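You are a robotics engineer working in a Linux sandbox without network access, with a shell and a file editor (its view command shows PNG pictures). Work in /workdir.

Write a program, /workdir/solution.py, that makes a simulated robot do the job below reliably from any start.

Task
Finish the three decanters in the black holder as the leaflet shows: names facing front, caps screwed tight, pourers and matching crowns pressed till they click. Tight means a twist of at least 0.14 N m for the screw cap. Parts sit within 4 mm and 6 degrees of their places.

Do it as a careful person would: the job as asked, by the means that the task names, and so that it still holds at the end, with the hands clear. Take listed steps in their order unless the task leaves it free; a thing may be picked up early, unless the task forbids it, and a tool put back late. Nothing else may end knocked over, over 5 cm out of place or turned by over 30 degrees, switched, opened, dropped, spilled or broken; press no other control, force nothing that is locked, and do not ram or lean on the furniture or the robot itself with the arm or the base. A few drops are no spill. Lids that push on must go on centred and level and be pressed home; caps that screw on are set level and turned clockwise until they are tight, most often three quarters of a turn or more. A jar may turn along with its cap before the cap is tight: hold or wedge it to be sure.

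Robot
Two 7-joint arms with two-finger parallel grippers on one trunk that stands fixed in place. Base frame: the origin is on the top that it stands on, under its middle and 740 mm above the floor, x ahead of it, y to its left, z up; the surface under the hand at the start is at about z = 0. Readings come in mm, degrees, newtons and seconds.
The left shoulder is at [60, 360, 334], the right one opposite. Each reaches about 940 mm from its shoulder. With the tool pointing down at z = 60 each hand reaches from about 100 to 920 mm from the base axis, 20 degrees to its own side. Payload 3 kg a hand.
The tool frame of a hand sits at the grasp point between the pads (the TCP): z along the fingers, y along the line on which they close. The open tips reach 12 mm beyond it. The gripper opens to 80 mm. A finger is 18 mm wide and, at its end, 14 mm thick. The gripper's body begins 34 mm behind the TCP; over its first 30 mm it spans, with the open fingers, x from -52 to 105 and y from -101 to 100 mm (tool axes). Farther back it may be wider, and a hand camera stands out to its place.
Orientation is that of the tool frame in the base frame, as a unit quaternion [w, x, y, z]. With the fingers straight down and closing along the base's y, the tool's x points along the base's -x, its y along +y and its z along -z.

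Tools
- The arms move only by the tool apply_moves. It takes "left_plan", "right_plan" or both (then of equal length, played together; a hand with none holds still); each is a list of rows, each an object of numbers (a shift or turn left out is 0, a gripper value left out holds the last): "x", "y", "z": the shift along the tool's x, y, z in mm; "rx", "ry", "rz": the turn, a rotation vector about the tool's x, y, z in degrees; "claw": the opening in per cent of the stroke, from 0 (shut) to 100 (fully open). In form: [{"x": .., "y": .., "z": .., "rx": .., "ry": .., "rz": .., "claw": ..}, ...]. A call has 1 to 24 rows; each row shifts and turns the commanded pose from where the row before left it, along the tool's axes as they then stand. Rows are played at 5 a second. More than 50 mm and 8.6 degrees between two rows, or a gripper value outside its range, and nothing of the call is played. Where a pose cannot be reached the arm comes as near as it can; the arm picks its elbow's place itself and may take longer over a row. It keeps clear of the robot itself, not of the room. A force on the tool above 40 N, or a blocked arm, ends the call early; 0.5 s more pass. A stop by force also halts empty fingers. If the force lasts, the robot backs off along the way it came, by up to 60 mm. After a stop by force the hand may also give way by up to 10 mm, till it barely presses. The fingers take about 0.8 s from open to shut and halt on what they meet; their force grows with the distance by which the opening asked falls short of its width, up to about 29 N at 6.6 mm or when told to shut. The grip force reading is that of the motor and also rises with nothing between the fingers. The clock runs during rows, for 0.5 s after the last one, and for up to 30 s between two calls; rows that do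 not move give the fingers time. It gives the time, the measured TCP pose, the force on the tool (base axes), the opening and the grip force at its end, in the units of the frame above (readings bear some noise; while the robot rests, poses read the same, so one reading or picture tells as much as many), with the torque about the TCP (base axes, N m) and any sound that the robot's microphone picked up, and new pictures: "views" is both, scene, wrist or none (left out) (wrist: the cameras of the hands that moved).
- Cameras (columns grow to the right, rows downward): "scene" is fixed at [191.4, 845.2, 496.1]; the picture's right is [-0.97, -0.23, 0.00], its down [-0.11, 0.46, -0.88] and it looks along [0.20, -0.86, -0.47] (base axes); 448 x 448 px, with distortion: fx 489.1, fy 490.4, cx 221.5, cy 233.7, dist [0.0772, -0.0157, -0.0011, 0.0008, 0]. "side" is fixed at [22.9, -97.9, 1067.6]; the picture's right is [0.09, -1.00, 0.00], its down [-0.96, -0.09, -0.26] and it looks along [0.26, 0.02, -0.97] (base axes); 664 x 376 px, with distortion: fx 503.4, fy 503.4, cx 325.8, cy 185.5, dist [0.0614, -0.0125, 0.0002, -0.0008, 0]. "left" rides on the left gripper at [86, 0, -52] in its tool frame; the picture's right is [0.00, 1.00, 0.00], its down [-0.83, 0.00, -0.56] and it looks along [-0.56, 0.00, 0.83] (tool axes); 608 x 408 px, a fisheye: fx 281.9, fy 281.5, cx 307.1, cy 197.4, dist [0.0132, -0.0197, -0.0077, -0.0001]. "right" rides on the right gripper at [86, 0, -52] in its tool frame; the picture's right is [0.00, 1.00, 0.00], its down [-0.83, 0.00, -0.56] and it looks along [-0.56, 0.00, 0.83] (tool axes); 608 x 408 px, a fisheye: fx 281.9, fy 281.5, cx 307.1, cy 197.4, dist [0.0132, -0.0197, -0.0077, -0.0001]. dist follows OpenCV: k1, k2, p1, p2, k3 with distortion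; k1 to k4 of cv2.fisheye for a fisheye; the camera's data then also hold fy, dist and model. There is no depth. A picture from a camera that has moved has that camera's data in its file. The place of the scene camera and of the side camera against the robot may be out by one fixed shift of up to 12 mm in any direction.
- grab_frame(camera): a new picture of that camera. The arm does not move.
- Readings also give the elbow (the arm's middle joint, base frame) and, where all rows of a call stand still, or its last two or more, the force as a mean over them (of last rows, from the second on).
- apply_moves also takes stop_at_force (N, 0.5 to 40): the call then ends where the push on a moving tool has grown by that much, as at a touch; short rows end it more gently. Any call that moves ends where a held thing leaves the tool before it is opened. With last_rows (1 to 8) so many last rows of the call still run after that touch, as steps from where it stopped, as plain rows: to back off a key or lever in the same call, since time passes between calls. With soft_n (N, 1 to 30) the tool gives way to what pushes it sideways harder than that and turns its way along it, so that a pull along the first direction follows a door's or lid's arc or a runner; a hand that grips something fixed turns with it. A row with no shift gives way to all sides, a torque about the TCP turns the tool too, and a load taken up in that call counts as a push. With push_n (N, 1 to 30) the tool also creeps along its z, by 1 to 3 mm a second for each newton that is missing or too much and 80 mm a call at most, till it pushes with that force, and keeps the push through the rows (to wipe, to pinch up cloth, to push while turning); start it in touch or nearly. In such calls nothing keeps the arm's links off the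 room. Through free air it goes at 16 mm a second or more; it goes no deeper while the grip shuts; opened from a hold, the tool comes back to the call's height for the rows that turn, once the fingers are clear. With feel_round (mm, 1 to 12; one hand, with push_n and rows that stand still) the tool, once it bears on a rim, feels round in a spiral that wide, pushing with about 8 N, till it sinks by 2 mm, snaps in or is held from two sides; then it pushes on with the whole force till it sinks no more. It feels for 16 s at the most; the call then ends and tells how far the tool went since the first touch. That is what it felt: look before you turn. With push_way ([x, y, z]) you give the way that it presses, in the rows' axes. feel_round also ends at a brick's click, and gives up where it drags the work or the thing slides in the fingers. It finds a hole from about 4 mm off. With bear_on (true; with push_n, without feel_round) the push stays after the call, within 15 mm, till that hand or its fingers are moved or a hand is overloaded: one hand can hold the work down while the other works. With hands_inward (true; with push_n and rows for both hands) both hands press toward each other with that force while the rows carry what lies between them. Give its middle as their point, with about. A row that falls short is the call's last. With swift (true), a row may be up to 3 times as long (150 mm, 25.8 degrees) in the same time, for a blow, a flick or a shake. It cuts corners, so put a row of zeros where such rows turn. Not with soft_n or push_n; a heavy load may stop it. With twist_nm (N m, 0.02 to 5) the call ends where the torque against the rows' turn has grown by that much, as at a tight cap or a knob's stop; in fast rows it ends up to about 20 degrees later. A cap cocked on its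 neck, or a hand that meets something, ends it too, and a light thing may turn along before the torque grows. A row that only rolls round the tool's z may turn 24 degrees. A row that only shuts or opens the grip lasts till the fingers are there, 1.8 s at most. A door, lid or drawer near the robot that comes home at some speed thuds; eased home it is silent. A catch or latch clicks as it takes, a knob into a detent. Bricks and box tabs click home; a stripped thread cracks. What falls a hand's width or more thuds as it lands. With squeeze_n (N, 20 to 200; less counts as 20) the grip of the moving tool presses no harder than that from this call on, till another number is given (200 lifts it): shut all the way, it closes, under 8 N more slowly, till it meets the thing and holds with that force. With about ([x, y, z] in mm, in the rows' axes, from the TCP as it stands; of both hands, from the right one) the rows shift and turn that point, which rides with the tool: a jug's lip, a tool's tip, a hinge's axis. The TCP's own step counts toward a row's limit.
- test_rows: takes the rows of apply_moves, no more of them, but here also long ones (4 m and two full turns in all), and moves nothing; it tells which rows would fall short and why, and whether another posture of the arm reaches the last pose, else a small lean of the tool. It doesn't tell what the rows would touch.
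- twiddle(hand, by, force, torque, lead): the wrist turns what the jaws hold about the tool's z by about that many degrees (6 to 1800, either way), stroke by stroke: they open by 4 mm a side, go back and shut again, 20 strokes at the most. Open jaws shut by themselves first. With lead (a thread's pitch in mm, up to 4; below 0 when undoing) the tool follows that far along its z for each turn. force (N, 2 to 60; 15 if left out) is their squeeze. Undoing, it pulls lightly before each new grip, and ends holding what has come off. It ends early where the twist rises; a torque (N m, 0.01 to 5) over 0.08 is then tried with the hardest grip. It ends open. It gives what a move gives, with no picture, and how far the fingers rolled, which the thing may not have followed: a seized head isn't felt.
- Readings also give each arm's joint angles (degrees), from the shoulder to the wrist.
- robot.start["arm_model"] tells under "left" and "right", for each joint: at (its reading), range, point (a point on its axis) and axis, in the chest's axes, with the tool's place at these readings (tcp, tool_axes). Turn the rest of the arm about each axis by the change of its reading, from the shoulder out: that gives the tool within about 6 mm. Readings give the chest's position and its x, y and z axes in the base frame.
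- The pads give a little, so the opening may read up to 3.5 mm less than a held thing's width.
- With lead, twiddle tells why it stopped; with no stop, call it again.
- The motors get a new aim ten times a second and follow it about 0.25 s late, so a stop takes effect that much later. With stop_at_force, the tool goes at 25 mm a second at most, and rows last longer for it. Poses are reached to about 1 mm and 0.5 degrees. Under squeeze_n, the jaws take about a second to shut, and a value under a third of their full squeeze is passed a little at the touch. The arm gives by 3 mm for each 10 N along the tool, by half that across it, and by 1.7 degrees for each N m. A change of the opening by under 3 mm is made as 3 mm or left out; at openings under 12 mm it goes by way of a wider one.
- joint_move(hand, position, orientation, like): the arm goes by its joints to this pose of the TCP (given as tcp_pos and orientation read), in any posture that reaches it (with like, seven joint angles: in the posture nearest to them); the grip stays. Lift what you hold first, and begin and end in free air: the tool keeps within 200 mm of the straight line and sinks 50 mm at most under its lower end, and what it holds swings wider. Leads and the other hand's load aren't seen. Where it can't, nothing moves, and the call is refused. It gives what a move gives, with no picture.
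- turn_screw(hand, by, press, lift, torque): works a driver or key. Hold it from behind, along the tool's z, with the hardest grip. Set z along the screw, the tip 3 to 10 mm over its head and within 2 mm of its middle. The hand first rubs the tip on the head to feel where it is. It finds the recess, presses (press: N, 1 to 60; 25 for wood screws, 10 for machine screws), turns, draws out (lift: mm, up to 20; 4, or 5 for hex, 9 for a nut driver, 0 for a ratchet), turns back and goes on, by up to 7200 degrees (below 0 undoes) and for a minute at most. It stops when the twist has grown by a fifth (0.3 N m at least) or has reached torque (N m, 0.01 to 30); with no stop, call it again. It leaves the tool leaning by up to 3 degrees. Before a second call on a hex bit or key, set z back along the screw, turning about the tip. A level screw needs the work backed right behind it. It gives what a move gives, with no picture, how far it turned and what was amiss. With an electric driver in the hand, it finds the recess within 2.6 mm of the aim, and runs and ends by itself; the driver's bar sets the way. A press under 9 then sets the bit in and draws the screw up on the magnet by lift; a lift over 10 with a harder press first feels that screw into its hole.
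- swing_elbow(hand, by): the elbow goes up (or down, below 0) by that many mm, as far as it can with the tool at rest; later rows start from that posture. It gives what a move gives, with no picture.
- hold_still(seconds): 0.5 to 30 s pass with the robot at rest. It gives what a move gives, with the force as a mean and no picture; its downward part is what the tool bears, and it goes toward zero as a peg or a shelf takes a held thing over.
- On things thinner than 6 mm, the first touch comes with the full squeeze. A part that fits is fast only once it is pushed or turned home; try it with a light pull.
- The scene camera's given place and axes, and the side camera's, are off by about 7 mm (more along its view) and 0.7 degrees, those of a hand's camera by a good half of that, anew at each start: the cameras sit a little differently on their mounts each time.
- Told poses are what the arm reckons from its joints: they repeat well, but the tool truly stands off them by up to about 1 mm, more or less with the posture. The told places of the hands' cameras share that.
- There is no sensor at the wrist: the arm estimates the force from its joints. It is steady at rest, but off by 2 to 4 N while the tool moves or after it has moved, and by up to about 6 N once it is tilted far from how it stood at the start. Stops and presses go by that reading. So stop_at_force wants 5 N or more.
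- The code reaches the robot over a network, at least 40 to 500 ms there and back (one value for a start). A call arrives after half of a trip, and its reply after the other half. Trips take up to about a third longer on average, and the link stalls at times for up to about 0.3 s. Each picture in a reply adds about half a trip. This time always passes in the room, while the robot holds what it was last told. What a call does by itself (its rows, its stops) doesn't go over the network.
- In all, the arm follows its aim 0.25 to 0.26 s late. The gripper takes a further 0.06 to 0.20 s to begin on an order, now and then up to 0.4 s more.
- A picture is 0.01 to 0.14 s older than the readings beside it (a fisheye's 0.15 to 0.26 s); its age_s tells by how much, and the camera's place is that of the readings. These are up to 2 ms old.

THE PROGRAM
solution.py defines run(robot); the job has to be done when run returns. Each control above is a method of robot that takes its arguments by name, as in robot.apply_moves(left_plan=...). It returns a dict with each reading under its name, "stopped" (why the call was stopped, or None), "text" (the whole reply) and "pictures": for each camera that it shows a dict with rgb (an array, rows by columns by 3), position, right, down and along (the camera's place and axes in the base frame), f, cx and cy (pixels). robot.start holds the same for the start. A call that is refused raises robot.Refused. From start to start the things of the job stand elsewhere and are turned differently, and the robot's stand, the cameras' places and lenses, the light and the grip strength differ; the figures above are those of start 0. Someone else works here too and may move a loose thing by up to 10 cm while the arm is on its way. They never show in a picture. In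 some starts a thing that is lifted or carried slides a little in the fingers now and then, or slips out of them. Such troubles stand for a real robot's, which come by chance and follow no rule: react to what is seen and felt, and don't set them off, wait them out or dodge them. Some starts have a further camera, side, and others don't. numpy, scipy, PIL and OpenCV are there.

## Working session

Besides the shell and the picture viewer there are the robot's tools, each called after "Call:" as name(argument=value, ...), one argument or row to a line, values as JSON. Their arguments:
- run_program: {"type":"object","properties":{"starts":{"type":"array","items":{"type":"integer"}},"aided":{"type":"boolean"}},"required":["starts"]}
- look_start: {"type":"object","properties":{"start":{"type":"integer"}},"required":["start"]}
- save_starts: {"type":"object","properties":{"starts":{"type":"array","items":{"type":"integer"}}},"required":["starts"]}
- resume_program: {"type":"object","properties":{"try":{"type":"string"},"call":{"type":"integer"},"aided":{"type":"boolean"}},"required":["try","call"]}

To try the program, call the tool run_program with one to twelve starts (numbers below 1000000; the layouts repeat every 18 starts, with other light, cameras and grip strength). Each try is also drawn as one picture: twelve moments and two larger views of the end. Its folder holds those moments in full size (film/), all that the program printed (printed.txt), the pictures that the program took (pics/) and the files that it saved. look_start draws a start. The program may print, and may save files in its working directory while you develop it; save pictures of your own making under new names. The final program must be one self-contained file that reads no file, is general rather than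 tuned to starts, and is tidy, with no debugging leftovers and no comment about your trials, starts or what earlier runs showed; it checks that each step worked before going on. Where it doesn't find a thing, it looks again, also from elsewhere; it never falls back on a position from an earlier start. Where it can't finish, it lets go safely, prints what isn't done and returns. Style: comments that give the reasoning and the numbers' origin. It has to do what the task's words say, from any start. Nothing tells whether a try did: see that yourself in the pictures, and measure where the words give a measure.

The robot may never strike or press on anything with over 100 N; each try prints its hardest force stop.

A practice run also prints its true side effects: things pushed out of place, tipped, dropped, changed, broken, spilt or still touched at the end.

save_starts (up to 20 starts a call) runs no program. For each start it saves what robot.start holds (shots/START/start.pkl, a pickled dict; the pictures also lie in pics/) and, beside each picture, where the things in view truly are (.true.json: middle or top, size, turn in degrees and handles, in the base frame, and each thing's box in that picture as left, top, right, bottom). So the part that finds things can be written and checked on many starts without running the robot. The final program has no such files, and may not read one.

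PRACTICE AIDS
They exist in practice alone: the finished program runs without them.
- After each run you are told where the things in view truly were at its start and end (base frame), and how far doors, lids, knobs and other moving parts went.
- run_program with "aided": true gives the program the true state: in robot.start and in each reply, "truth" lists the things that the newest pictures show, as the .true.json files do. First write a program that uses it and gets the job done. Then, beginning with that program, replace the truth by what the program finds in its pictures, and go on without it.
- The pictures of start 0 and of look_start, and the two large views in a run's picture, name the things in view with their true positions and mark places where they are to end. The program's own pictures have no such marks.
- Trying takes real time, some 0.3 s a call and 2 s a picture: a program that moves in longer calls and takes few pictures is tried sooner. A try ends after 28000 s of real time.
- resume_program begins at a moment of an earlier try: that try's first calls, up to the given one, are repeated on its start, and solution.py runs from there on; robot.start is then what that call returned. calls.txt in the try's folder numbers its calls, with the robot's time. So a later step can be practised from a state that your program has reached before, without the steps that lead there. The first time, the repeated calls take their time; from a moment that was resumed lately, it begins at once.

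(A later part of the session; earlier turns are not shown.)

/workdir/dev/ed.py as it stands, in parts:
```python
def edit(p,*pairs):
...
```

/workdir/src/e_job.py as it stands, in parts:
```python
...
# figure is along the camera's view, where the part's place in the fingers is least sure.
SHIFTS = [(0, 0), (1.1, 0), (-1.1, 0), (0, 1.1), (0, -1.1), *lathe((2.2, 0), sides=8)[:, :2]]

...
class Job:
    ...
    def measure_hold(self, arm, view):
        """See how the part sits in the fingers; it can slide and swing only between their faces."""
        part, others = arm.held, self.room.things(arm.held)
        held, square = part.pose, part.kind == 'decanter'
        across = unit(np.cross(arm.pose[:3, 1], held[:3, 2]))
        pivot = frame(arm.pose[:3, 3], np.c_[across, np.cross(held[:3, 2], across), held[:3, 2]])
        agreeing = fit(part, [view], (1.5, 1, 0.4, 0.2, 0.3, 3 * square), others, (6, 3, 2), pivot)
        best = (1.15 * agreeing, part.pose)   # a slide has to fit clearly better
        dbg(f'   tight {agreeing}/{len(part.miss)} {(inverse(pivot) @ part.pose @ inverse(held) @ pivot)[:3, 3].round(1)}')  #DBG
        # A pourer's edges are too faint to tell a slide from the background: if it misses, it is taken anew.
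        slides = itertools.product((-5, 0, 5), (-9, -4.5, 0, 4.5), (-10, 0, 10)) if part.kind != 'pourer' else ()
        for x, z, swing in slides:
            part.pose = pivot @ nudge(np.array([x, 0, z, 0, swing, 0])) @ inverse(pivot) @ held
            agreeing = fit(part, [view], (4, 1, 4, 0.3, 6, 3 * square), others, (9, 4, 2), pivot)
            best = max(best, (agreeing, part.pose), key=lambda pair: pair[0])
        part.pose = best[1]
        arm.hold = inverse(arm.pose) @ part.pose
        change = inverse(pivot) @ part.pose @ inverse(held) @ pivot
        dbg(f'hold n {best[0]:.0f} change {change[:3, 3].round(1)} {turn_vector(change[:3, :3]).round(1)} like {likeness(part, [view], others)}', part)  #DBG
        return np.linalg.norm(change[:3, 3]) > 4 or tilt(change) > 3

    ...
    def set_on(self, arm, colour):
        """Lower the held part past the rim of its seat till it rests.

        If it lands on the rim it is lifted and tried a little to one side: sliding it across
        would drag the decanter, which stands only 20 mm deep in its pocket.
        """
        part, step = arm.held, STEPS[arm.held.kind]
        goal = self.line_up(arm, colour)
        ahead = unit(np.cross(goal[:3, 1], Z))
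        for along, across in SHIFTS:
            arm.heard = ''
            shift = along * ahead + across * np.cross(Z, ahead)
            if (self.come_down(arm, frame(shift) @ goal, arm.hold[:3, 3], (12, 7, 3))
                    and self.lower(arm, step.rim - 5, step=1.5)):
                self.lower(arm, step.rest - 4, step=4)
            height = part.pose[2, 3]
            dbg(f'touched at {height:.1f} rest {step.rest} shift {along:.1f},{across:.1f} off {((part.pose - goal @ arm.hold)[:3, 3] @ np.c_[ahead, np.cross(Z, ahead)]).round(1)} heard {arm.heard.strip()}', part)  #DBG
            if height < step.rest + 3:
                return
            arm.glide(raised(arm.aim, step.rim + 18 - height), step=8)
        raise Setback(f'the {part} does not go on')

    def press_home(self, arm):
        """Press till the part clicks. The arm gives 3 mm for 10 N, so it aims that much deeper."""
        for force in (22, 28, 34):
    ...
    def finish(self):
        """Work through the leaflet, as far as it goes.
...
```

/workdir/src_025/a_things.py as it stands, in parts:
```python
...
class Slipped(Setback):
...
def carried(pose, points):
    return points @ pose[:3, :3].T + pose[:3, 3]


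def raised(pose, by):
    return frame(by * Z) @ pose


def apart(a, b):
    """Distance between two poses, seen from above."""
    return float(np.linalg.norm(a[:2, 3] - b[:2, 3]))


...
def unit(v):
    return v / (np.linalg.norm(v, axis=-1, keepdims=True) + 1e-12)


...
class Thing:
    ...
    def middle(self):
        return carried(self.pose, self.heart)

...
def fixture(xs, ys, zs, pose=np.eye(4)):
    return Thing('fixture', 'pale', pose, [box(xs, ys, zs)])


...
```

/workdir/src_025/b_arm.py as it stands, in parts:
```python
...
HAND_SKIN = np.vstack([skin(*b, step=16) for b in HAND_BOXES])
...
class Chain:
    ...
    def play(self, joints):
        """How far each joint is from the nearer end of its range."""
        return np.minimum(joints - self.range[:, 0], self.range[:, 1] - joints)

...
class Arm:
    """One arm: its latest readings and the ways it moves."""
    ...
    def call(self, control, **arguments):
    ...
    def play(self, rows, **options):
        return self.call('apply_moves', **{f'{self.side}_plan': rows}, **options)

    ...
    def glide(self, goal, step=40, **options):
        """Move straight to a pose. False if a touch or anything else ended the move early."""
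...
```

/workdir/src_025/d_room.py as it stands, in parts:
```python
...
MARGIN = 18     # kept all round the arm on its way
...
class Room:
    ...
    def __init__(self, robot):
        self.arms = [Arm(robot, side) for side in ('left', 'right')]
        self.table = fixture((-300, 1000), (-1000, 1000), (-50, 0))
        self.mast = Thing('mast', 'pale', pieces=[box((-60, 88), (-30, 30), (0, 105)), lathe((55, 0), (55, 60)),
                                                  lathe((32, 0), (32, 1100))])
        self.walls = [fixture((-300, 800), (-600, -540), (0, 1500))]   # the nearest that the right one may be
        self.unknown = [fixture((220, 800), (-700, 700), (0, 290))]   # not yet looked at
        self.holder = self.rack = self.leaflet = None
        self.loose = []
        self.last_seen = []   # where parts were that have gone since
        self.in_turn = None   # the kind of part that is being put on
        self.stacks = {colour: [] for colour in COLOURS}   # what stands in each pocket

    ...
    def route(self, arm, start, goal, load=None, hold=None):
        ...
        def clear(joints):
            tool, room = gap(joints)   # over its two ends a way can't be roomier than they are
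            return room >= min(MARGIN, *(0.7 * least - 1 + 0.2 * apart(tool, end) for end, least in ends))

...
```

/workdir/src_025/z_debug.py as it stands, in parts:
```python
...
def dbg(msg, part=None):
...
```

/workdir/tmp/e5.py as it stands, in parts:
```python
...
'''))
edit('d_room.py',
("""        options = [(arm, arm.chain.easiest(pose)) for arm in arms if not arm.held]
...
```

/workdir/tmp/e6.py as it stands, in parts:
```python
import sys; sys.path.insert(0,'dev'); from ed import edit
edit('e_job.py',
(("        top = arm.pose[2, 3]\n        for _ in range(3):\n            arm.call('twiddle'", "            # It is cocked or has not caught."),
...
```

Call:
run_program(
  starts=[46,50,52,49,51,53],
  aided=true,
)

```text
start 46: the program ran to its end; ended at 14 s after 12 calls; force stops 0; side effects: none; picture: runs/026_start46/film.png
truly, at the start (base frame, mm): red decanter middle [530.0, 292.0, 68.0], turned 1.0 degrees; neck collar middle [175.0, -243.0, 6.0], turned 62.0 degrees; blue decanter middle [135.0, 228.0, 68.0], turned -47.0 degrees; neck collar middle [400.0, 124.0, 6.0], turned -89.0 degrees; green decanter middle [342.0, 274.0, 68.0], turned -69.0 degrees; neck collar middle [178.0, -6.0, 6.0], turned -85.0 degrees; pourer middle [245.0, -315.0, 15.0], turned -90.0 degrees; screw cap middle [316.0, -279.0, 18.0], turned -91.0 degrees; red crown middle [499.0, -358.0, 24.0], turned -95.0 degrees; pourer middle [245.0, -370.0, 15.0], turned -90.0 degrees; screw cap middle [338.0, -363.0, 18.0], turned -154.0 degrees; blue crown middle [421.0, -340.0, 24.0], turned -88.0 degrees; pourer middle [245.0, -425.0, 15.0], turned -90.0 degrees; screw cap middle [426.0, -449.0, 18.0], turned -95.0 degrees; green crown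 middle [429.0, -201.0, 24.0], turned -116.0 degrees; decanter leaflet middle [576.0, -29.0, 133.0], turned -88.0 degrees
truly, at the end (base frame, mm): red decanter middle [530.0, 292.0, 68.0], turned 1.0 degrees; neck collar middle [175.0, -243.0, 6.0], turned 62.0 degrees; blue decanter middle [135.0, 228.0, 68.0], turned -47.0 degrees; neck collar middle [400.0, 124.0, 6.0], turned -89.0 degrees; green decanter middle [342.0, 274.0, 68.0], turned -69.0 degrees; neck collar middle [178.0, -6.0, 6.0], turned -85.0 degrees; pourer middle [245.0, -315.0, 15.0], turned -90.0 degrees; screw cap middle [316.0, -279.0, 18.0], turned -91.0 degrees; red crown middle [499.0, -358.0, 24.0], turned -95.0 degrees; pourer middle [245.0, -370.0, 15.0], turned -90.0 degrees; screw cap middle [338.0, -363.0, 18.0], turned -154.0 degrees; blue crown middle [421.0, -340.0, 24.0], turned -88.0 degrees; pourer middle [245.0, -425.0, 15.0], turned -90.0 degrees; screw cap middle [426.0, -449.0, 18.0], turned -95.0 degrees; green crown middle [429.0, -201.0, 24.0], turned -116.0 degrees; decanter leaflet middle [576.0, -29.0, 133.0], turned -88.0 degrees
the right arm has no clear way
the right arm has no clear way
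the right arm has no clear way
the right arm has no clear way
the right arm has no clear way
the right arm has no clear way
the right arm has no clear way
the right arm has no clear way
the right arm has no clear way
the right arm has no clear way
the right arm has no clear way
the right arm has no clear way
not done: decanter (green), decanter (blue), decanter (red), collar (green), collar (blue), collar (red), pourer (green), pourer (blue), pourer (red), cap (green), cap (blue), cap (red), crown (green), crown (blue), crown (red)

start 50: the program ran to its end; ended at 1068 s after 491 calls; force stops 0; side effects: none; picture: runs/026_start50/film.png
truly, at the start (base frame, mm): red decanter middle [363.0, 442.0, 68.0], turned 168.0 degrees; neck collar middle [342.0, 339.0, 6.0], turned -47.0 degrees; blue decanter middle [138.0, 196.0, 68.0], turned 1.0 degrees; neck collar middle [533.0, -187.0, 6.0], turned 109.0 degrees; green decanter middle [412.0, 251.0, 68.0], turned -96.0 degrees; neck collar middle [403.0, 147.0, 6.0], turned 59.0 degrees; pourer middle [245.0, -215.0, 15.0], turned -90.0 degrees; screw cap middle [325.0, -199.0, 18.0], turned -95.0 degrees; red crown middle [420.0, -255.0, 24.0], turned -90.0 degrees; pourer middle [245.0, -270.0, 15.0], turned -90.0 degrees; screw cap middle [334.0, -259.0, 18.0], turned 144.0 degrees; blue crown middle [448.0, -371.0, 24.0], turned -76.0 degrees; pourer middle [245.0, -325.0, 15.0], turned -90.0 degrees; screw cap middle [342.0, -346.0, 18.0], turned -35.0 degrees; green crown middle [410.0, -186.0, 24.0], turned -108.0 degrees; decanter leaflet middle [598.0, 120.0, 133.0], turned -97.0 degrees
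truly, at the end (base frame, mm): red decanter middle [295.0, 170.0, 76.0], turned -89.0 degrees; neck collar middle [295.0, -50.0, 120.0], turned -166.0 degrees; blue decanter middle [295.0, 60.0, 76.0], turned -88.0 degrees; neck collar middle [295.0, 171.0, 120.0], turned 171.0 degrees; green decanter middle [295.0, -50.0, 76.0], turned -89.0 degrees; neck collar middle [295.0, 60.0, 120.0], turned 4.0 degrees; pourer middle [295.0, -50.0, 145.0], turned -150.0 degrees; screw cap middle [295.0, -50.0, 145.0], turned 176.0 degrees; red crown middle [295.0, 170.0, 150.0], turned 0.0 degrees; pourer middle [295.0, 60.0, 145.0], turned 151.0 degrees; screw cap middle [295.0, 60.0, 145.0], turned 176.0 degrees; blue crown middle [295.0, 60.0, 150.0], turned 43.0 degrees; pourer middle [295.0, 170.0, 145.0], turned -148.0 degrees; screw cap middle [295.0, 170.0, 145.0], turned -154.0 degrees; green crown middle [295.0, -50.0, 150.0], turned -109.0 degrees
done

start 52: the program ran to its end; ended at 1168 s after 560 calls; force stops 0; side effects: none; picture: runs/026_start52/film.png
truly, at the start (base frame, mm): red decanter middle [371.0, 308.0, 68.0], turned -60.0 degrees; neck collar middle [525.0, 312.0, 6.0], turned 90.0 degrees; blue decanter middle [140.0, 209.0, 68.0], turned -12.0 degrees; neck collar middle [172.0, 116.0, 6.0], turned 147.0 degrees; green decanter middle [431.0, 145.0, 68.0], turned -92.0 degrees; neck collar middle [402.0, -69.0, 6.0], turned 44.0 degrees; pourer middle [245.0, -315.0, 15.0], turned -90.0 degrees; screw cap middle [375.0, -211.0, 18.0], turned -95.0 degrees; red crown middle [505.0, -292.0, 24.0], turned 151.0 degrees; pourer middle [245.0, -370.0, 15.0], turned -90.0 degrees; screw cap middle [333.0, -381.0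, 18.0], turned -96.0 degrees; blue crown middle [486.0, -401.0, 24.0], turned -103.0 degrees; pourer middle [245.0, -425.0, 15.0], turned -90.0 degrees; screw cap middle [400.0, -450.0, 18.0], turned -83.0 degrees; green crown middle [395.0, -328.0, 24.0], turned -74.0 degrees; decanter leaflet middle [600.0, 10.0, 133.0], turned -86.0 degrees
truly, at the end (base frame, mm): red decanter middle [295.0, 70.0, 76.0], turned -89.0 degrees; neck collar middle [296.0, -151.0, 120.0], turned 61.0 degrees; blue decanter middle [295.0, -40.0, 76.0], turned 92.0 degrees; neck collar middle [294.0, -39.0, 120.0], turned -121.0 degrees; green decanter middle [295.0, -150.0, 76.0], turned -89.0 degrees; neck collar middle [295.0, 70.0, 120.0], turned -46.0 degrees; pourer middle [295.0, -150.0, 145.0], turned -30.0 degrees; screw cap middle [295.0, -150.0, 145.0], turned 25.0 degrees; red crown middle [295.0, 70.0, 150.0], turned -119.0 degrees; pourer middle [295.0, -40.0, 145.0], turned 122.0 degrees; screw cap middle [295.0, -40.0, 145.0], turned -124.0 degrees; blue crown middle [295.0, -40.0, 150.0], turned -13.0 degrees; pourer middle [295.0, 70.0, 145.0], turned 122.0 degrees; screw cap middle [295.0, 70.0, 145.0], turned 38.0 degrees; green crown middle [295.0, -150.0, 150.0], turned 46.0 degrees
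the fingers closed on 0.0 mm, which is not the collar
done

start 49: the program ran to its end; ended at 1193 s after 530 calls; force stops 0; side effects: none; picture: runs/026_start49/film.png
truly, at the start (base frame, mm): red decanter middle [323.0, 309.0, 68.0], turned -41.0 degrees; neck collar middle [504.0, 259.0, 6.0], turned 17.0 degrees; blue decanter middle [288.0, 210.0, 68.0], turned -39.0 degrees; neck collar middle [409.0, 99.0, 6.0], turned 89.0 degrees; green decanter middle [380.0, 198.0, 68.0], turned -102.0 degrees; neck collar middle [424.0, -2.0, 6.0], turned -169.0 degrees; pourer middle [245.0, -315.0, 15.0], turned -90.0 degrees; screw cap middle [426.0, -274.0, 18.0], turned -91.0 degrees; red crown middle [463.0, -348.0, 24.0], turned -107.0 degrees; pourer middle [245.0, -370.0, 15.0], turned -90.0 degrees; screw cap middle [356.0, -382.0, 18.0], turned -116.0 degrees; blue crown middle [437.0, -433.0, 24.0], turned 30.0 degrees; pourer middle [245.0, -425.0, 15.0], turned -90.0 degrees; screw cap middle [277.0, -494.0, 18.0], turned -97.0 degrees; green crown middle [425.0, -138.0, 24.0], turned -99.0 degrees; decanter leaflet middle [606.0, -51.0, 133.0], turned -96.0 degrees
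truly, at the end (base frame, mm): red decanter middle [295.0, 70.0, 76.0], turned -89.0 degrees; neck collar middle [295.0, -150.0, 120.0], turned 18.0 degrees; blue decanter middle [295.0, -40.0, 76.0], turned -90.0 degrees; neck collar middle [294.0, -40.0, 120.0], turned -179.0 degrees; green decanter middle [295.0, -150.0, 76.0], turned -90.0 degrees; neck collar middle [295.0, 69.0, 120.0], turned 102.0 degrees; pourer middle [295.0, -150.0, 145.0], turned -30.0 degrees; screw cap middle [295.0, -150.0, 145.0], turned 179.0 degrees; red crown middle [295.0, 70.0, 150.0], turned 163.0 degrees; pourer middle [295.0, -40.0, 145.0], turned 120.0 degrees; screw cap middle [295.0, -40.0, 145.0], turned 4.0 degrees; blue crown middle [295.0, -40.0, 150.0], turned -180.0 degrees; pourer middle [295.0, 70.0, 145.0], turned 122.0 degrees; screw cap middle [295.0, 70.0, 145.0], turned 24.0 degrees; green crown middle [295.0, -150.0, 150.0], turned -70.0 degrees
done

start 51: the program ran to its end; ended at 1212 s after 595 calls; force stops 0; side effects: none; picture: runs/026_start51/film.png
truly, at the start (base frame, mm): red decanter middle [437.0, 379.0, 68.0], turned -60.0 degrees; neck collar middle [430.0, 117.0, 6.0], turned -57.0 degrees; blue decanter middle [214.0, 361.0, 68.0], turned 16.0 degrees; neck collar middle [167.0, -99.0, 6.0], turned 66.0 degrees; green decanter middle [306.0, 358.0, 68.0], turned -14.0 degrees; neck collar middle [455.0, -1.0, 6.0], turned 40.0 degrees; pourer middle [245.0, -215.0, 15.0], turned -90.0 degrees; screw cap middle [373.0, -173.0, 18.0], turned 104.0 degrees; red crown middle [498.0, -270.0, 24.0], turned -54.0 degrees; pourer middle [245.0, -270.0, 15.0], turned -90.0 degrees; screw cap middle [340.0,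 -261.0, 18.0], turned -83.0 degrees; blue crown middle [398.0, -319.0, 24.0], turned 76.0 degrees; pourer middle [245.0, -325.0, 15.0], turned -90.0 degrees; screw cap middle [318.0, -350.0, 18.0], turned -106.0 degrees; green crown middle [472.0, -104.0, 24.0], turned -156.0 degrees; decanter leaflet middle [623.0, 51.0, 133.0], turned -89.0 degrees
truly, at the end (base frame, mm): red decanter middle [295.0, 170.0, 76.0], turned 89.0 degrees; neck collar middle [296.0, -50.0, 120.0], turned 32.0 degrees; blue decanter middle [295.0, 60.0, 76.0], turned 91.0 degrees; neck collar middle [295.0, 169.0, 120.0], turned 84.0 degrees; green decanter middle [295.0, -50.0, 76.0], turned 89.0 degrees; neck collar middle [295.0, 61.0, 120.0], turned -168.0 degrees; pourer middle [295.0, -50.0, 145.0], turned -58.0 degrees; screw cap middle [295.0, -50.0, 145.0], turned 15.0 degrees; red crown middle [295.0, 170.0, 150.0], turned -45.0 degrees; pourer middle [295.0, 60.0, 145.0], turned -148.0 degrees; screw cap middle [295.0, 60.0, 145.0], turned 68.0 degrees; blue crown middle [295.0, 60.0, 150.0], turned -164.0 degrees; pourer middle [295.0, 170.0, 145.0], turned 162.0 degrees; screw cap middle [295.0, 170.0, 145.0], turned 31.0 degrees; green crown middle [295.0, -50.0, 150.0], turned 114.0 degrees
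the red crown has slipped out of the fingers
done

start 53: the program ran to its end; ended at 1279 s after 622 calls; force stops 0; side effects: none; picture: runs/026_start53/film.png
truly, at the start (base frame, mm): red decanter middle [488.0, 428.0, 68.0], turned -104.0 degrees; neck collar middle [191.0, 220.0, 6.0], turned 150.0 degrees; blue decanter middle [284.0, 341.0, 68.0], turned 139.0 degrees; neck collar middle [201.0, 138.0, 6.0], turned -37.0 degrees; green decanter middle [401.0, 314.0, 68.0], turned 93.0 degrees; neck collar middle [404.0, 174.0, 6.0], turned -58.0 degrees; pourer middle [245.0, -215.0, 15.0], turned -90.0 degrees; screw cap middle [318.0, -168.0, 18.0], turned -94.0 degrees; red crown middle [488.0, -230.0, 24.0], turned 175.0 degrees; pourer middle [245.0, -270.0, 15.0], turned -90.0 degrees; screw cap middle [400.0, -316.0, 18.0], turned 119.0 degrees; blue crown middle [538.0, -322.0, 24.0], turned -85.0 degrees; pourer middle [245.0, -325.0, 15.0], turned -90.0 degrees; screw cap middle [315.0, -366.0, 18.0], turned -57.0 degrees; green crown middle [411.0, -213.0, 24.0], turned -85.0 degrees; decanter leaflet middle [610.0, 91.0, 133.0], turned -86.0 degrees
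truly, at the end (base frame, mm): red decanter middle [296.0, 171.0, 76.0], turned -90.0 degrees; neck collar middle [294.0, -49.0, 120.0], turned -89.0 degrees; blue decanter middle [295.0, 60.0, 76.0], turned -91.0 degrees; neck collar middle [297.0, 170.0, 120.0], turned 91.0 degrees; green decanter middle [295.0, -50.0, 76.0], turned -89.0 degrees; neck collar middle [295.0, 60.0, 120.0], turned -148.0 degrees; pourer middle [295.0, -50.0, 145.0], turned -57.0 degrees; screw cap middle [295.0, -50.0, 145.0], turned 57.0 degrees; red crown middle [296.0, 171.0, 150.0], turned -34.0 degrees; pourer middle [295.0, 60.0, 145.0], turned -150.0 degrees; screw cap middle [295.0, 60.0, 145.0], turned -30.0 degrees; blue crown middle [295.0, 60.0, 150.0], turned 95.0 degrees; pourer middle [296.0, 171.0, 145.0], turned 180.0 degrees; screw cap middle [296.0, 171.0, 145.0], turned 123.0 degrees; green crown middle [295.0, -50.0, 150.0], turned 155.0 degrees
the red crown does not go on
done
```

```bash
cd /workdir; head -5 runs/026_start46/log.txt | cut -c1-200; echo; grep -n -B12 "SETBACK" runs/026_start52/log.txt | sed -E 's/ j \[[^]]*\]//; s/ T \[[^]]*\]//' | cut -c1-190; echo; grep -n "red crown\|^touched\|^seat\|^hold" runs/026_start53/log.txt | tail -26 | cut -c1-200
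```

```text
   . #1 1 l apply 2x{z:-33.7}  at [484.3, 19.0, 409.8] j [35, -3, 4, 111, 0, 72, 39] F [-0.6, -0.2, 0.6] T [-0.13, 0.19, 0.09] w 80.0  
   . #2 3 r apply 4x{z:-39.5}  at [458.7, -494.4, 410.3] j [-19, -25, 0, 133, 0, 72, -19] F [-0.5, -0.5, -1.0] T [-0.12, -0.05, 0.04] w 80.0  
SETBACK the right arm has no clear way
   . #3 4 l apply 1x{z:-1.0}  at [484.2, 18.9, 410.5] j [35, -3, 4, 110, 0, 72, 39] F [-0.7, -0.1, 0.4] T [-0.18, 0.13, 0.11] w 80.0  
   . #4 5 r apply 1x{z:-1.0}  at [458.9, -494.1, 411.0] j [-19, -25, 0, 132, 0, 72, -19] F [-0.4, -0.4, -1.1] T [-0.02, 0.0, -0.13] w 80.0  

232-pick collar right yaw 180 lean -0 tilt 0 opening 62 | at [401.6, -69.4, 6.0] true [402.0, -69.0, 6.0] yaw 44.0 tilt 0
233-   . #197 346 r joint   at [333.5, -45.6, 166.2] F [-1.0, 0.2, 1.1] w 62.1  {'LIKE': [48.0, -3.0, 1.0, 150.0, -4.0, 38.0, -83.0]}
234-   . #198 348 r joint   at [374.7, -62.4, 129.7] F [-1.7, -1.7, 0.5] w 62.1  {'LIKE': [41.0, 3.0, 2.0, 150.0, -0.0, 26.0, -136.0]}
235-   . #199 350 r joint   at [402.3, -69.5, 78.8] F [-1.8, -1.8, 0.9] w 62.1  
236-   . #200 350 r apply 1x{claw:77.5}  at [402.1, -69.4, 79.0] F [-1.7, -1.8, 0.9] w 62.1  
237-   . view 35 real 488 s
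238-refit by [0.6 0.6 0. ] like 1.0 | at [402.2, -68.8, 6.0] true [402.0, -69.0, 6.0] yaw 44.0 tilt 0
239-   . #203 355 r apply 2x{x:0.3,y:-0.3,z:17.5} {'stop_at_force': 9} at [402.2, -68.8, 43.6] F [-0.7, -0.6, 1.9] w 62.1  
240-   . #204 356 r apply 1x{z:17.6} {'stop_at_force': 9} at [402.0, -68.6, 26.2] F [0.2, -0.9, 2.7] w 62.1  
241-   . #205 357 r apply 1x{x:0.2,y:0.1,z:12.1} {'stop_at_force': 9} at [402.0, -68.5, 14.6] F [0.4, -2.0, 1.7] w 62.1  
242-came down: off [-0.25  0.26  0.6 ]
243-   . #206 359 r apply 1x{claw:0.0}  at [402.1, -68.4, 13.9] F [1.0, -1.6, 0.7] w 0.0  
244:SETBACK the fingers closed on 0.0 mm, which is not the collar

561:pick red crown right yaw -35 lean -0 tilt 0 opening 60 | at [487.5, -230.4, 23.5] true [488.0, -230.0, 24.0] yaw 175.0 tilt 0
580:hold n 90 change [-1.6  0.4  0.3] [-0.  -5.1 -0. ] like 1.0 | at [294.1, 169.0, 210.5] true [294.0, 171.0, 210.0] yaw -35.0 tilt 0
586:hold n 112 change [-0.1 -0.1 -0.1] [-0.   0.1  0. ] like 1.0 | at [294.7, 169.5, 209.8] true [295.0, 171.0, 210.0] yaw -35.0 tilt 5
587:seat moved [-0.26  0.48] | at [294.5, 170.2, 76.0] yaw 1.9 true [295.0, 170.0, 76.0] yaw -88.0 tilt 0
594:touched at 141.5 rest 127 shift 0.0,0.0 off [-0.5  0.4] heard  | at [294.3, 169.5, 165.0] true [294.0, 171.0, 165.0] yaw -35.0 tilt 5
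602:touched at 158.5 rest 127 shift 1.1,0.0 off [ 1.5 -0. ] heard  | at [293.9, 171.5, 182.0] true [294.0, 173.0, 182.0] yaw -34.0 tilt 8
610:touched at 148.0 rest 127 shift -1.1,0.0 off [-0.4 -0. ] heard  | at [294.7, 169.8, 171.5] true [295.0, 171.0, 171.0] yaw -35.0 tilt 8
618:touched at 147.2 rest 127 shift 0.0,1.1 off [0.9 0.2] heard  | at [293.9, 171.1, 170.7] true [294.0, 172.0, 171.0] yaw -34.0 tilt 8
625:touched at 167.0 rest 127 shift 0.0,-1.1 off [ 0. -1.] heard  | at [295.4, 170.6, 190.5] true [295.0, 172.0, 190.0] yaw -34.0 tilt 8
632:touched at 166.7 rest 127 shift 2.2,0.0 off [1.8 0. ] heard  | at [293.7, 171.8, 190.2] true [294.0, 173.0, 190.0] yaw -35.0 tilt 8
639:touched at 166.7 rest 127 shift 1.6,1.6 off [1.5 1.3] heard  | at [292.6, 171.1, 190.2] true [293.0, 172.0, 190.0] yaw -35.0 tilt 8
646:touched at 166.7 rest 127 shift 0.0,2.2 off [0.1 2. ] heard  | at [292.6, 169.4, 190.2] true [293.0, 171.0, 190.0] yaw -35.0 tilt 8
653:touched at 164.5 rest 127 shift -1.6,1.6 off [-0.8  1.5] heard  | at [293.5, 168.8, 188.0] true [294.0, 170.0, 188.0] yaw -34.0 tilt 8
660:touched at 164.8 rest 127 shift -2.2,0.0 off [-1.7 -0.2] heard  | at [295.4, 168.7, 188.3] true [295.0, 170.0, 188.0] yaw -34.0 tilt 8
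667:touched at 164.7 rest 127 shift -1.6,-1.6 off [-1.1 -1.8] heard  | at [296.6, 170.1, 188.2] true [297.0, 171.0, 188.0] yaw -34.0 tilt 8
675:touched at 147.4 rest 127 shift -0.0,-2.2 off [-0.3 -2.3] heard  | at [296.7, 170.8, 170.9] true [297.0, 172.0, 171.0] yaw -34.0 tilt 8
683:touched at 160.1 rest 127 shift 1.6,-1.6 off [ 2.5 -1.5] heard  | at [294.9, 173.1, 183.6] true [295.0, 174.0, 184.0] yaw -34.0 tilt 8
685:SETBACK the red crown does not go on
688:put down red crown at [334. 373.  35.] yaw -120 lean -9 tilt 4
693:touched 2.8 | at [335.0, 374.7, 27.6] true [334.0, 374.0, 27.0] yaw 91.0 tilt 12
710:examined red crown in 4 views: tilt 0 az 0 like 0.9752148400170765 | at [339.1, 381.0, 23.5] true [339.0, 382.0, 24.0] yaw 90.0 tilt 0
712:pick red crown right yaw -110 lean -10 tilt 0 opening 60 | at [339.1, 381.0, 23.5] true [339.0, 382.0, 24.0] yaw 90.0 tilt 0
734:hold n 108 change [ 0.4  0.4 -0.1] [-0. -0. -0.] like 0.9411764705882353 | at [294.0, 170.2, 210.1] true [294.0, 171.0, 210.0] yaw -34.0 tilt 0
735:seat moved [ 0.49 -0.71] | at [295.0, 169.5, 76.0] yaw 1.5 true [296.0, 169.0, 76.0] yaw -90.0 tilt 0
742:touched at 127.5 rest 127 shift 0.0,0.0 off [-0.5 -0.1] heard  | at [295.4, 169.2, 151.0] true [296.0, 170.0, 151.0] yaw -34.0 tilt 0
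748:mounted red crown like 1.0 | at [295.0, 169.5, 149.5] true [296.0, 171.0, 150.0] yaw -34.0 tilt 0
```

```bash
cd /workdir; sed -n 245,275p runs/026_start52/log.txt | grep -v "^   \." | cut -c1-190; sed -n 576,580p runs/026_start53/log.txt | cut -c1-150; python3 - <<'EOF'
import re,glob,numpy as np
for f in sorted(glob.glob('/workdir/runs/0*/log.txt')):
    if int(f.split('/')[3][:3])<14: continue
    last=''; prev=''
    for l in open(f):
        if l.startswith('pick'): last=' '.join(l.split(' yaw')[0].split()[1:])
        if l.startswith('   tight'): prev=l.strip()
        m=re.match(r'hold n (\d+) change \[(.*?)\] \[(.*?)\] like (\S+) \| at (\[.*?\]).*true (\[.*?\]) yaw \S+ tilt (\d+)',l)
        if m:
            s=np.array(m[2].split(),float); r=np.array(m[3].split(),float); e=np.array(eval(m[5]))-eval(m[6])
            if np.abs(s).max()>2.2 or np.abs(r[:2]).max()>1.5 or int(m[7])>1: print(f.split('/')[3],last,prev,'n',m[1],s,r,'err',e.round(1),'tilt',m[7])
EOF
```

```text
search [('collar', 1.0, [409.0, -139.0, 6.0])]
examined collar in 4 views: tilt 0 az 0 like 1.0 | at [409.6, -138.9, 6.0] true [411.0, -139.0, 6.0] yaw 49.0 tilt 0
   cheapest 0.34
pick collar right yaw -160 lean 5 tilt 0 opening 62 | at [409.6, -138.9, 6.0] true [411.0, -139.0, 6.0] yaw 49.0 tilt 0
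   . view 72 real 1392 s
   . #484 1056 r joint   at [294.2, 169.6, 220.4] j [63, 13, 3, 119, -1, 48, -48] F [-0.7, -0.5, -0.7] T [-0.06, 0.12, 0.07] w 41.4  
   . view 73 real 1400 s
   tight 69/101 [0.4 0.4 0.2]
hold n 90 change [-1.6  0.4  0.3] [-0.  -5.1 -0. ] like 1.0 | at [294.1, 169.0, 210.5] true [294.0, 171.0, 210.0] yaw -35.0 tilt 0
017_start2 pourer left tight 62/98 [ 0.4 -0.  -0.5] n 86 [11.7 -0.3  2. ] [-0.  21.2 -0. ] err [-2.7 -4.1  3.9] tilt 1
017_start2 pourer left tight 76/102 [ 0.7  0.9 -0.2] n 87 [ 0.7  0.9 -0.2] [0. 0. 0.] err [-4.4 -1.2  5. ] tilt 22
017_start2 pourer left tight 70/94 [ 0.1 -0.1 -0.1] n 83 [-12.3  -2.6  -7.3] [-0.1  4.5 -0. ] err [ 8.5  3.7 -2.7] tilt 23
017_start2 pourer left tight 68/106 [-0.7 -0.3 -0.1] n 83 [-11.1  -1.4  -1.4] [-0.   2.1  0. ] err [19.   6.8 -5.1] tilt 27
017_start2 pourer left tight 58/114 [-1.1  0.4 -0.1] n 75 [-13.8  -1.   -0.1] [ 0. -1. -0.] err [32.  10.7 -5.6] tilt 30
017_start2 pourer left tight 66/102 [-0.5 -1.  -0.4] n 107 [-7.8 -1.5 -4.6] [0. 4. 0.] err [38.4 13.2 -7.2] tilt 1
017_start2 pourer left tight 112/132 [ 0.6 -0.6 -0.1] n 129 [ 0.6 -0.6 -0.1] [ 0.   0.1 -0. ] err [ 37.2  13.9 -10.4] tilt 3
017_start2 pourer left tight 104/136 [ 1.4 -0.2 -0.2] n 120 [ 1.4 -0.2 -0.2] [-0.   0.1  0. ] err [ 35.7  13.6 -10.9] tilt 3
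017_start2 pourer left tight 98/136 [ 1.2 -0.6 -0. ] n 114 [ 1.4 -0.5  0. ] [ 0.  -0.2 -0. ] err [ 33.8  13.5 -10.9] tilt 3
017_start2 pourer left tight 109/147 [-0.1 -0.1 -0.1] n 125 [-0.1 -0.1 -0.1] [0. 0. 0.] err [34.4 13.9 -9.9] tilt 3
017_start3 pourer left tight 82/104 [-1.1  0.1 -0.3] n 94 [-1.1  0.1 -0.3] [0. 0. 0.] err [0.2 1.1 0.5] tilt 2
017_start5 pourer left tight 64/103 [-0.7 -0.4 -0.2] n 84 [-5.7  0.4 -5.4] [  0.  -29.8  -0. ] err [-1.2 -2.2 -1.9] tilt 8
017_start6 cap left tight 54/71 [0.2 0.5 0.1] n 63 [-1.   0.5  0.3] [ 0.  -3.3 -0. ] err [ 0.9  0.4 -0.3] tilt 0
017_start6 cap left tight 64/65 [ 0.1  0.  -0. ] n 74 [ 0.1  0.  -0. ] [-0.  0.  0.] err [ 0.7  0.7 -0.4] tilt 3
025_start22 collar right tight 71/73 [-3.1  0.1 -0.3] n 82 [-3.1  0.1 -0.3] [-0. -0.  0.] err [ 0.3 -0.9 -0.3] tilt 0
026_start49 red crown right tight 83/102 [-0.2 -0.   0.7] n 98 [-1.3 -0.1  0.7] [-0.  -2.5  0. ] err [ 0.1 -1.5  1.2] tilt 0
026_start51 pourer left tight 100/126 [-0.9 -0.2 -0.2] n 115 [-0.9 -0.2 -0.2] [-0.  -0.2 -0. ] err [-0.2  0.  -0.1] tilt 3
026_start52 cap left tight 47/64 [ 0.8  0.4 -0.3] n 57 [ 2.9  0.3 -1.9] [ 0.   0.9 -0. ] err [ 0.5 -3.4 -2.4] tilt 0
026_start52 cap left tight 51/66 [0.1 0.6 0. ] n 69 [ 2.7  0.6 -1.3] [-0.   5.2 -0. ] err [ 0.4 -3.4 -1.1] tilt 0
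026_start52 cap left tight 65/78 [ 0.4 -0.2  0. ] n 75 [ 0.4 -0.2  0. ] [-0.  0.  0.] err [-1.2 -3.1 -0.8] tilt 5
026_start53 red crown right tight 69/101 [0.4 0.4 0.2] n 90 [-1.6  0.4  0.3] [-0.  -5.1 -0. ] err [ 0.1 -2.   0.5] tilt 0
026_start53 red crown right tight 97/101 [-0.1 -0.1 -0.1] n 112 [-0.1 -0.1 -0.1] [-0.   0.1  0. ] err [-0.3 -1.5 -0.2] tilt 5
```

```bash
cd /workdir; python3 - <<'EOF'
import re,glob,numpy as np,collections
D=collections.defaultdict(list)
for f in sorted(glob.glob('/workdir/runs/0*/log.txt')):
    if int(f.split('/')[3][:3])<14: continue
    last=''; prev=''; first=False
    for l in open(f):
        if l.startswith('pick'): last=l.split(' yaw')[0].split()[-2]; first=True
        if l.startswith('   tight'): prev=l.strip()
        m=re.match(r'hold n (\d+) change \[(.*?)\] \[(.*?)\] like (\S+) \| at (\[.*?\]).*true (\[.*?\]) yaw \S+ tilt (\d+)',l)
        if m and first:
            first=False
            s=np.array(m[2].split(),float); r=np.array(m[3].split(),float); e=np.array(eval(m[5]))-eval(m[6])
            D[last].append([*s,e[2],int(m[7]),int(prev.split()[1].split('/')[0])/int(prev.split()[1].split('/')[1]) if prev else 0])
for k,v in D.items():
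    v=np.array(v); print(k,len(v),'dx',np.percentile(v[:,0],[0,10,90,100]).round(1),'dz',np.percentile(v[:,2],[0,10,90,100]).round(1),'true dz',np.percentile(v[:,2]-v[:,3],[0,10,90,100]).round(1),'tilt',np.bincount(v[:,4].astype(int)),'share',np.percentile(v[:,5],[0,10,50]).round(2))
EOF
grep -h "slipped" runs/0*/log.txt | sed -E 's/SETBACK the //; s/ has slipped out of the fingers//' | cut -c1-110
```

```text
decanter 39 dx [-1.  -0.7  0.4  0.8] dz [-1.4 -0.4  0.   0.1] true dz [-0.3 -0.3  0.3  0.6] tilt [39] share [0.79 0.85 0.95]
collar 39 dx [-3.1 -0.4  0.4  0.6] dz [-0.4 -0.3  0.1  0.2] true dz [-0.7 -0.2  0.3  0.5] tilt [39] share [0.94 0.97 0.99]
pourer 35 dx [-5.7 -0.4  1.2 11.7] dz [-5.4 -0.3  0.1  2. ] true dz [-3.5 -0.6  0.6  1.1] tilt [28  4  1  1  0  0  0  0  1] share [0.62 0.74 0.81]
cap 33 dx [-1.  -0.1  0.6  2.9] dz [-1.9 -0.3  0.2  0.4] true dz [-0.5 -0.4  0.6  0.7] tilt [33] share [0.73 0.88 0.97]
crown 31 dx [-1.6 -0.2  0.6  0.8] dz [-0.5 -0.2  0.4  0.7] true dz [-0.5 -0.4  0.4  0.7] tilt [31] share [0.68 0.81 0.94]
SETBACK green crown: the green crown | at [410.5, -156.2, 71.0] true [395.0, -190.0, 21.0] yaw -28.0 tilt 90
SETBACK green collar: the collar | at [411.9, 1.8, 103.8] true [421.0, 12.0, 6.0] yaw -32.0 tilt 0
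SETBACK green collar: the collar | at [138.2, 32.6, 28.4] true [138.0, 32.0, 6.0] yaw -179.0 tilt 0
green decanter | at [342.2, 274.2, 114.5] yaw 20.8 true [343.0, 273.0, 68.0] yaw -70.0 tilt 0
red decanter | at [458.3, 363.8, 117.8] yaw 1.5 true [479.0, 395.0, 68.0] yaw -81.0 tilt 0
red decanter | at [479.3, 395.2, 115.3] yaw -171.6 true [431.0, 298.0, 36.0] yaw -31.0 tilt 88
green crown | at [358.2, -51.9, 201.9] true [503.0, -40.0, 27.0] yaw -172.0 tilt 161
red crown | at [497.9, -270.6, 51.8] true [499.0, -269.0, 24.0] yaw -62.0 tilt 0
```

```bash
cd /workdir; python3 - <<'EOF'
import re,glob,numpy as np,collections
n=collections.Counter()
for f in sorted(glob.glob('/workdir/runs/0*/log.txt')):
    if int(f.split('/')[3][:3])<17: continue
    seq=[]; last=''
    for l in list(open(f))+['pick x y yaw']:
        if l.startswith('pick'):
            if len(seq)>1: print(f.split('/')[3],last,seq)
            if seq: n[last,len(seq)>1]+=1
            last=l.split(' yaw')[0].split()[-2]; seq=[]
        m=re.match(r'touched at (\S+) rest',l)
        if m: seq.append(round(float(m[1])))
print(sorted(n.items()))
EOF
```

```text
017_start2 decanter [25, 25, 8]
017_start2 decanter [26, 26, 8]
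017_start2 decanter [24, 25, 8]
017_start2 pourer [143, 143, 144, 143, 144, 129, 129, 129, 130, 130]
017_start5 decanter [25, 8]
017_start6 crown [160, 159, 127]
017_start7 crown [161, 162, 128]
025_start22 crown [158, 162, 128]
025_start22 crown [160, 162, 128]
025_start27 decanter [25, 25, 9]
026_start49 decanter [25, 8]
026_start49 pourer [144, 133]
026_start50 decanter [25, 8]
026_start51 crown [158, 161, 128]
026_start52 cap [151, 132]
026_start52 cap [150, 133]
026_start53 crown [142, 158, 148, 147, 167, 167, 167, 167, 164, 165, 165, 147, 160]
[(('cap', False), 31), (('cap', True), 2), (('collar', False), 39), (('crown', False), 25), (('crown', True), 6), (('decanter', False), 32), (('decanter', True), 7), (('pourer', False), 32), (('pourer', True), 2)]
```

```bash
cd /workdir; cat > tmp/e7.py <<'EOF'
import sys; sys.path.insert(0,'dev'); from ed import edit
edit('d_room.py',
("        self.walls = [fixture((-300, 800), (-600, -540), (0, 1500))]   # the nearest that the right one may be\n",
"""        # Till the holder tells better, the wall on the right is taken to be close by.
        wall = min(-540, carried(self.arms[1].pose, HAND_SKIN)[:, 1].min() - MARGIN)
        self.walls = [fixture((-300, 800), (wall - 50, wall), (0, 1500))]
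"""),
("min(MARGIN, *(0.7 * least - 1 + 0.2 * apart(tool, end) for end, least in ends))",
 "min(MARGIN, *(least - 0.3 * abs(least) - 1 + 0.2 * apart(tool, end) for end, least in ends))"),
)
edit('e_job.py',
("SHIFTS = [(0, 0), (1.1, 0), (-1.1, 0),", "SHIFTS = [(0, 0), (-1.1, 0), (1.1, 0),"),
("best = (1.15 * agreeing, part.pose)   # a slide has to fit clearly better", "best = (1.5 * agreeing, part.pose)   # shading alone can make a false slide fit a third better"),
("""        ahead = unit(np.cross(goal[:3, 1], Z))
""", """        ahead, jams = unit(np.cross(goal[:3, 1], Z)), 0
"""),
("""            arm.glide(raised(arm.aim, step.rim + 18 - height), step=8)
""", """            arm.glide(raised(arm.aim, step.rim + 18 - height), step=8)
            jams += height < step.rim - 8
            if jams == 2:   # it gets past the rim and sticks, so it is askew in the fingers
                break
"""),
)
EOF
python3 tmp/e7.py
cat > src/zz_test.py <<'EOF'


def run(robot):
    job = Job(robot); room = job.room
    rng = np.random.default_rng(int(abs(robot.start['left_tcp_pos'][1]) * 10))
    state = dict(left=5, armed=None)
    real_set_on, real_swing = job.set_on, Arm.swing
    def drop(arm):
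        part = arm.held; state['armed'] = None; state['left'] -= 1
        dbg(f'DROP {part} from {part.middle.round()}')
        arm.held = None
        arm.play([{'claw': (arm.width + 7) / 0.8}]); arm.call('hold_still', seconds=0.5); arm.play([{'claw': 0}])
        raise Slipped(part)
    def set_on(arm, colour):
        if state['left'] and rng.random() < 0.35:
            state['armed'] = rng.choice([0, 1, 1, 2, 9])
            if state['armed'] == 0: drop(arm)
        return real_set_on(arm, colour)
    def swing(arm, joints):
        if state['armed'] and arm.held:
            state['armed'] -= 1
            if state['armed'] == 0:
                real_swing(arm, arm.joints + rng.uniform(0.3, 1) * (joints - arm.joints)); drop(arm)
        real_swing(arm, joints)
    real_measure = job.measure_hold
    def measure_hold(arm, view):
        if state['armed']: drop(arm)
        return real_measure(arm, view)
    job.set_on, Arm.swing, job.measure_hold = set_on, swing, measure_hold
    job.finish()
    undone = ', '.join(f'{kind} ({colour})' for kind, colour in job.undone())
    print(f'not done: {undone}' if undone else 'done')
EOF
python3 build.py
```

```text
1763 lines
```

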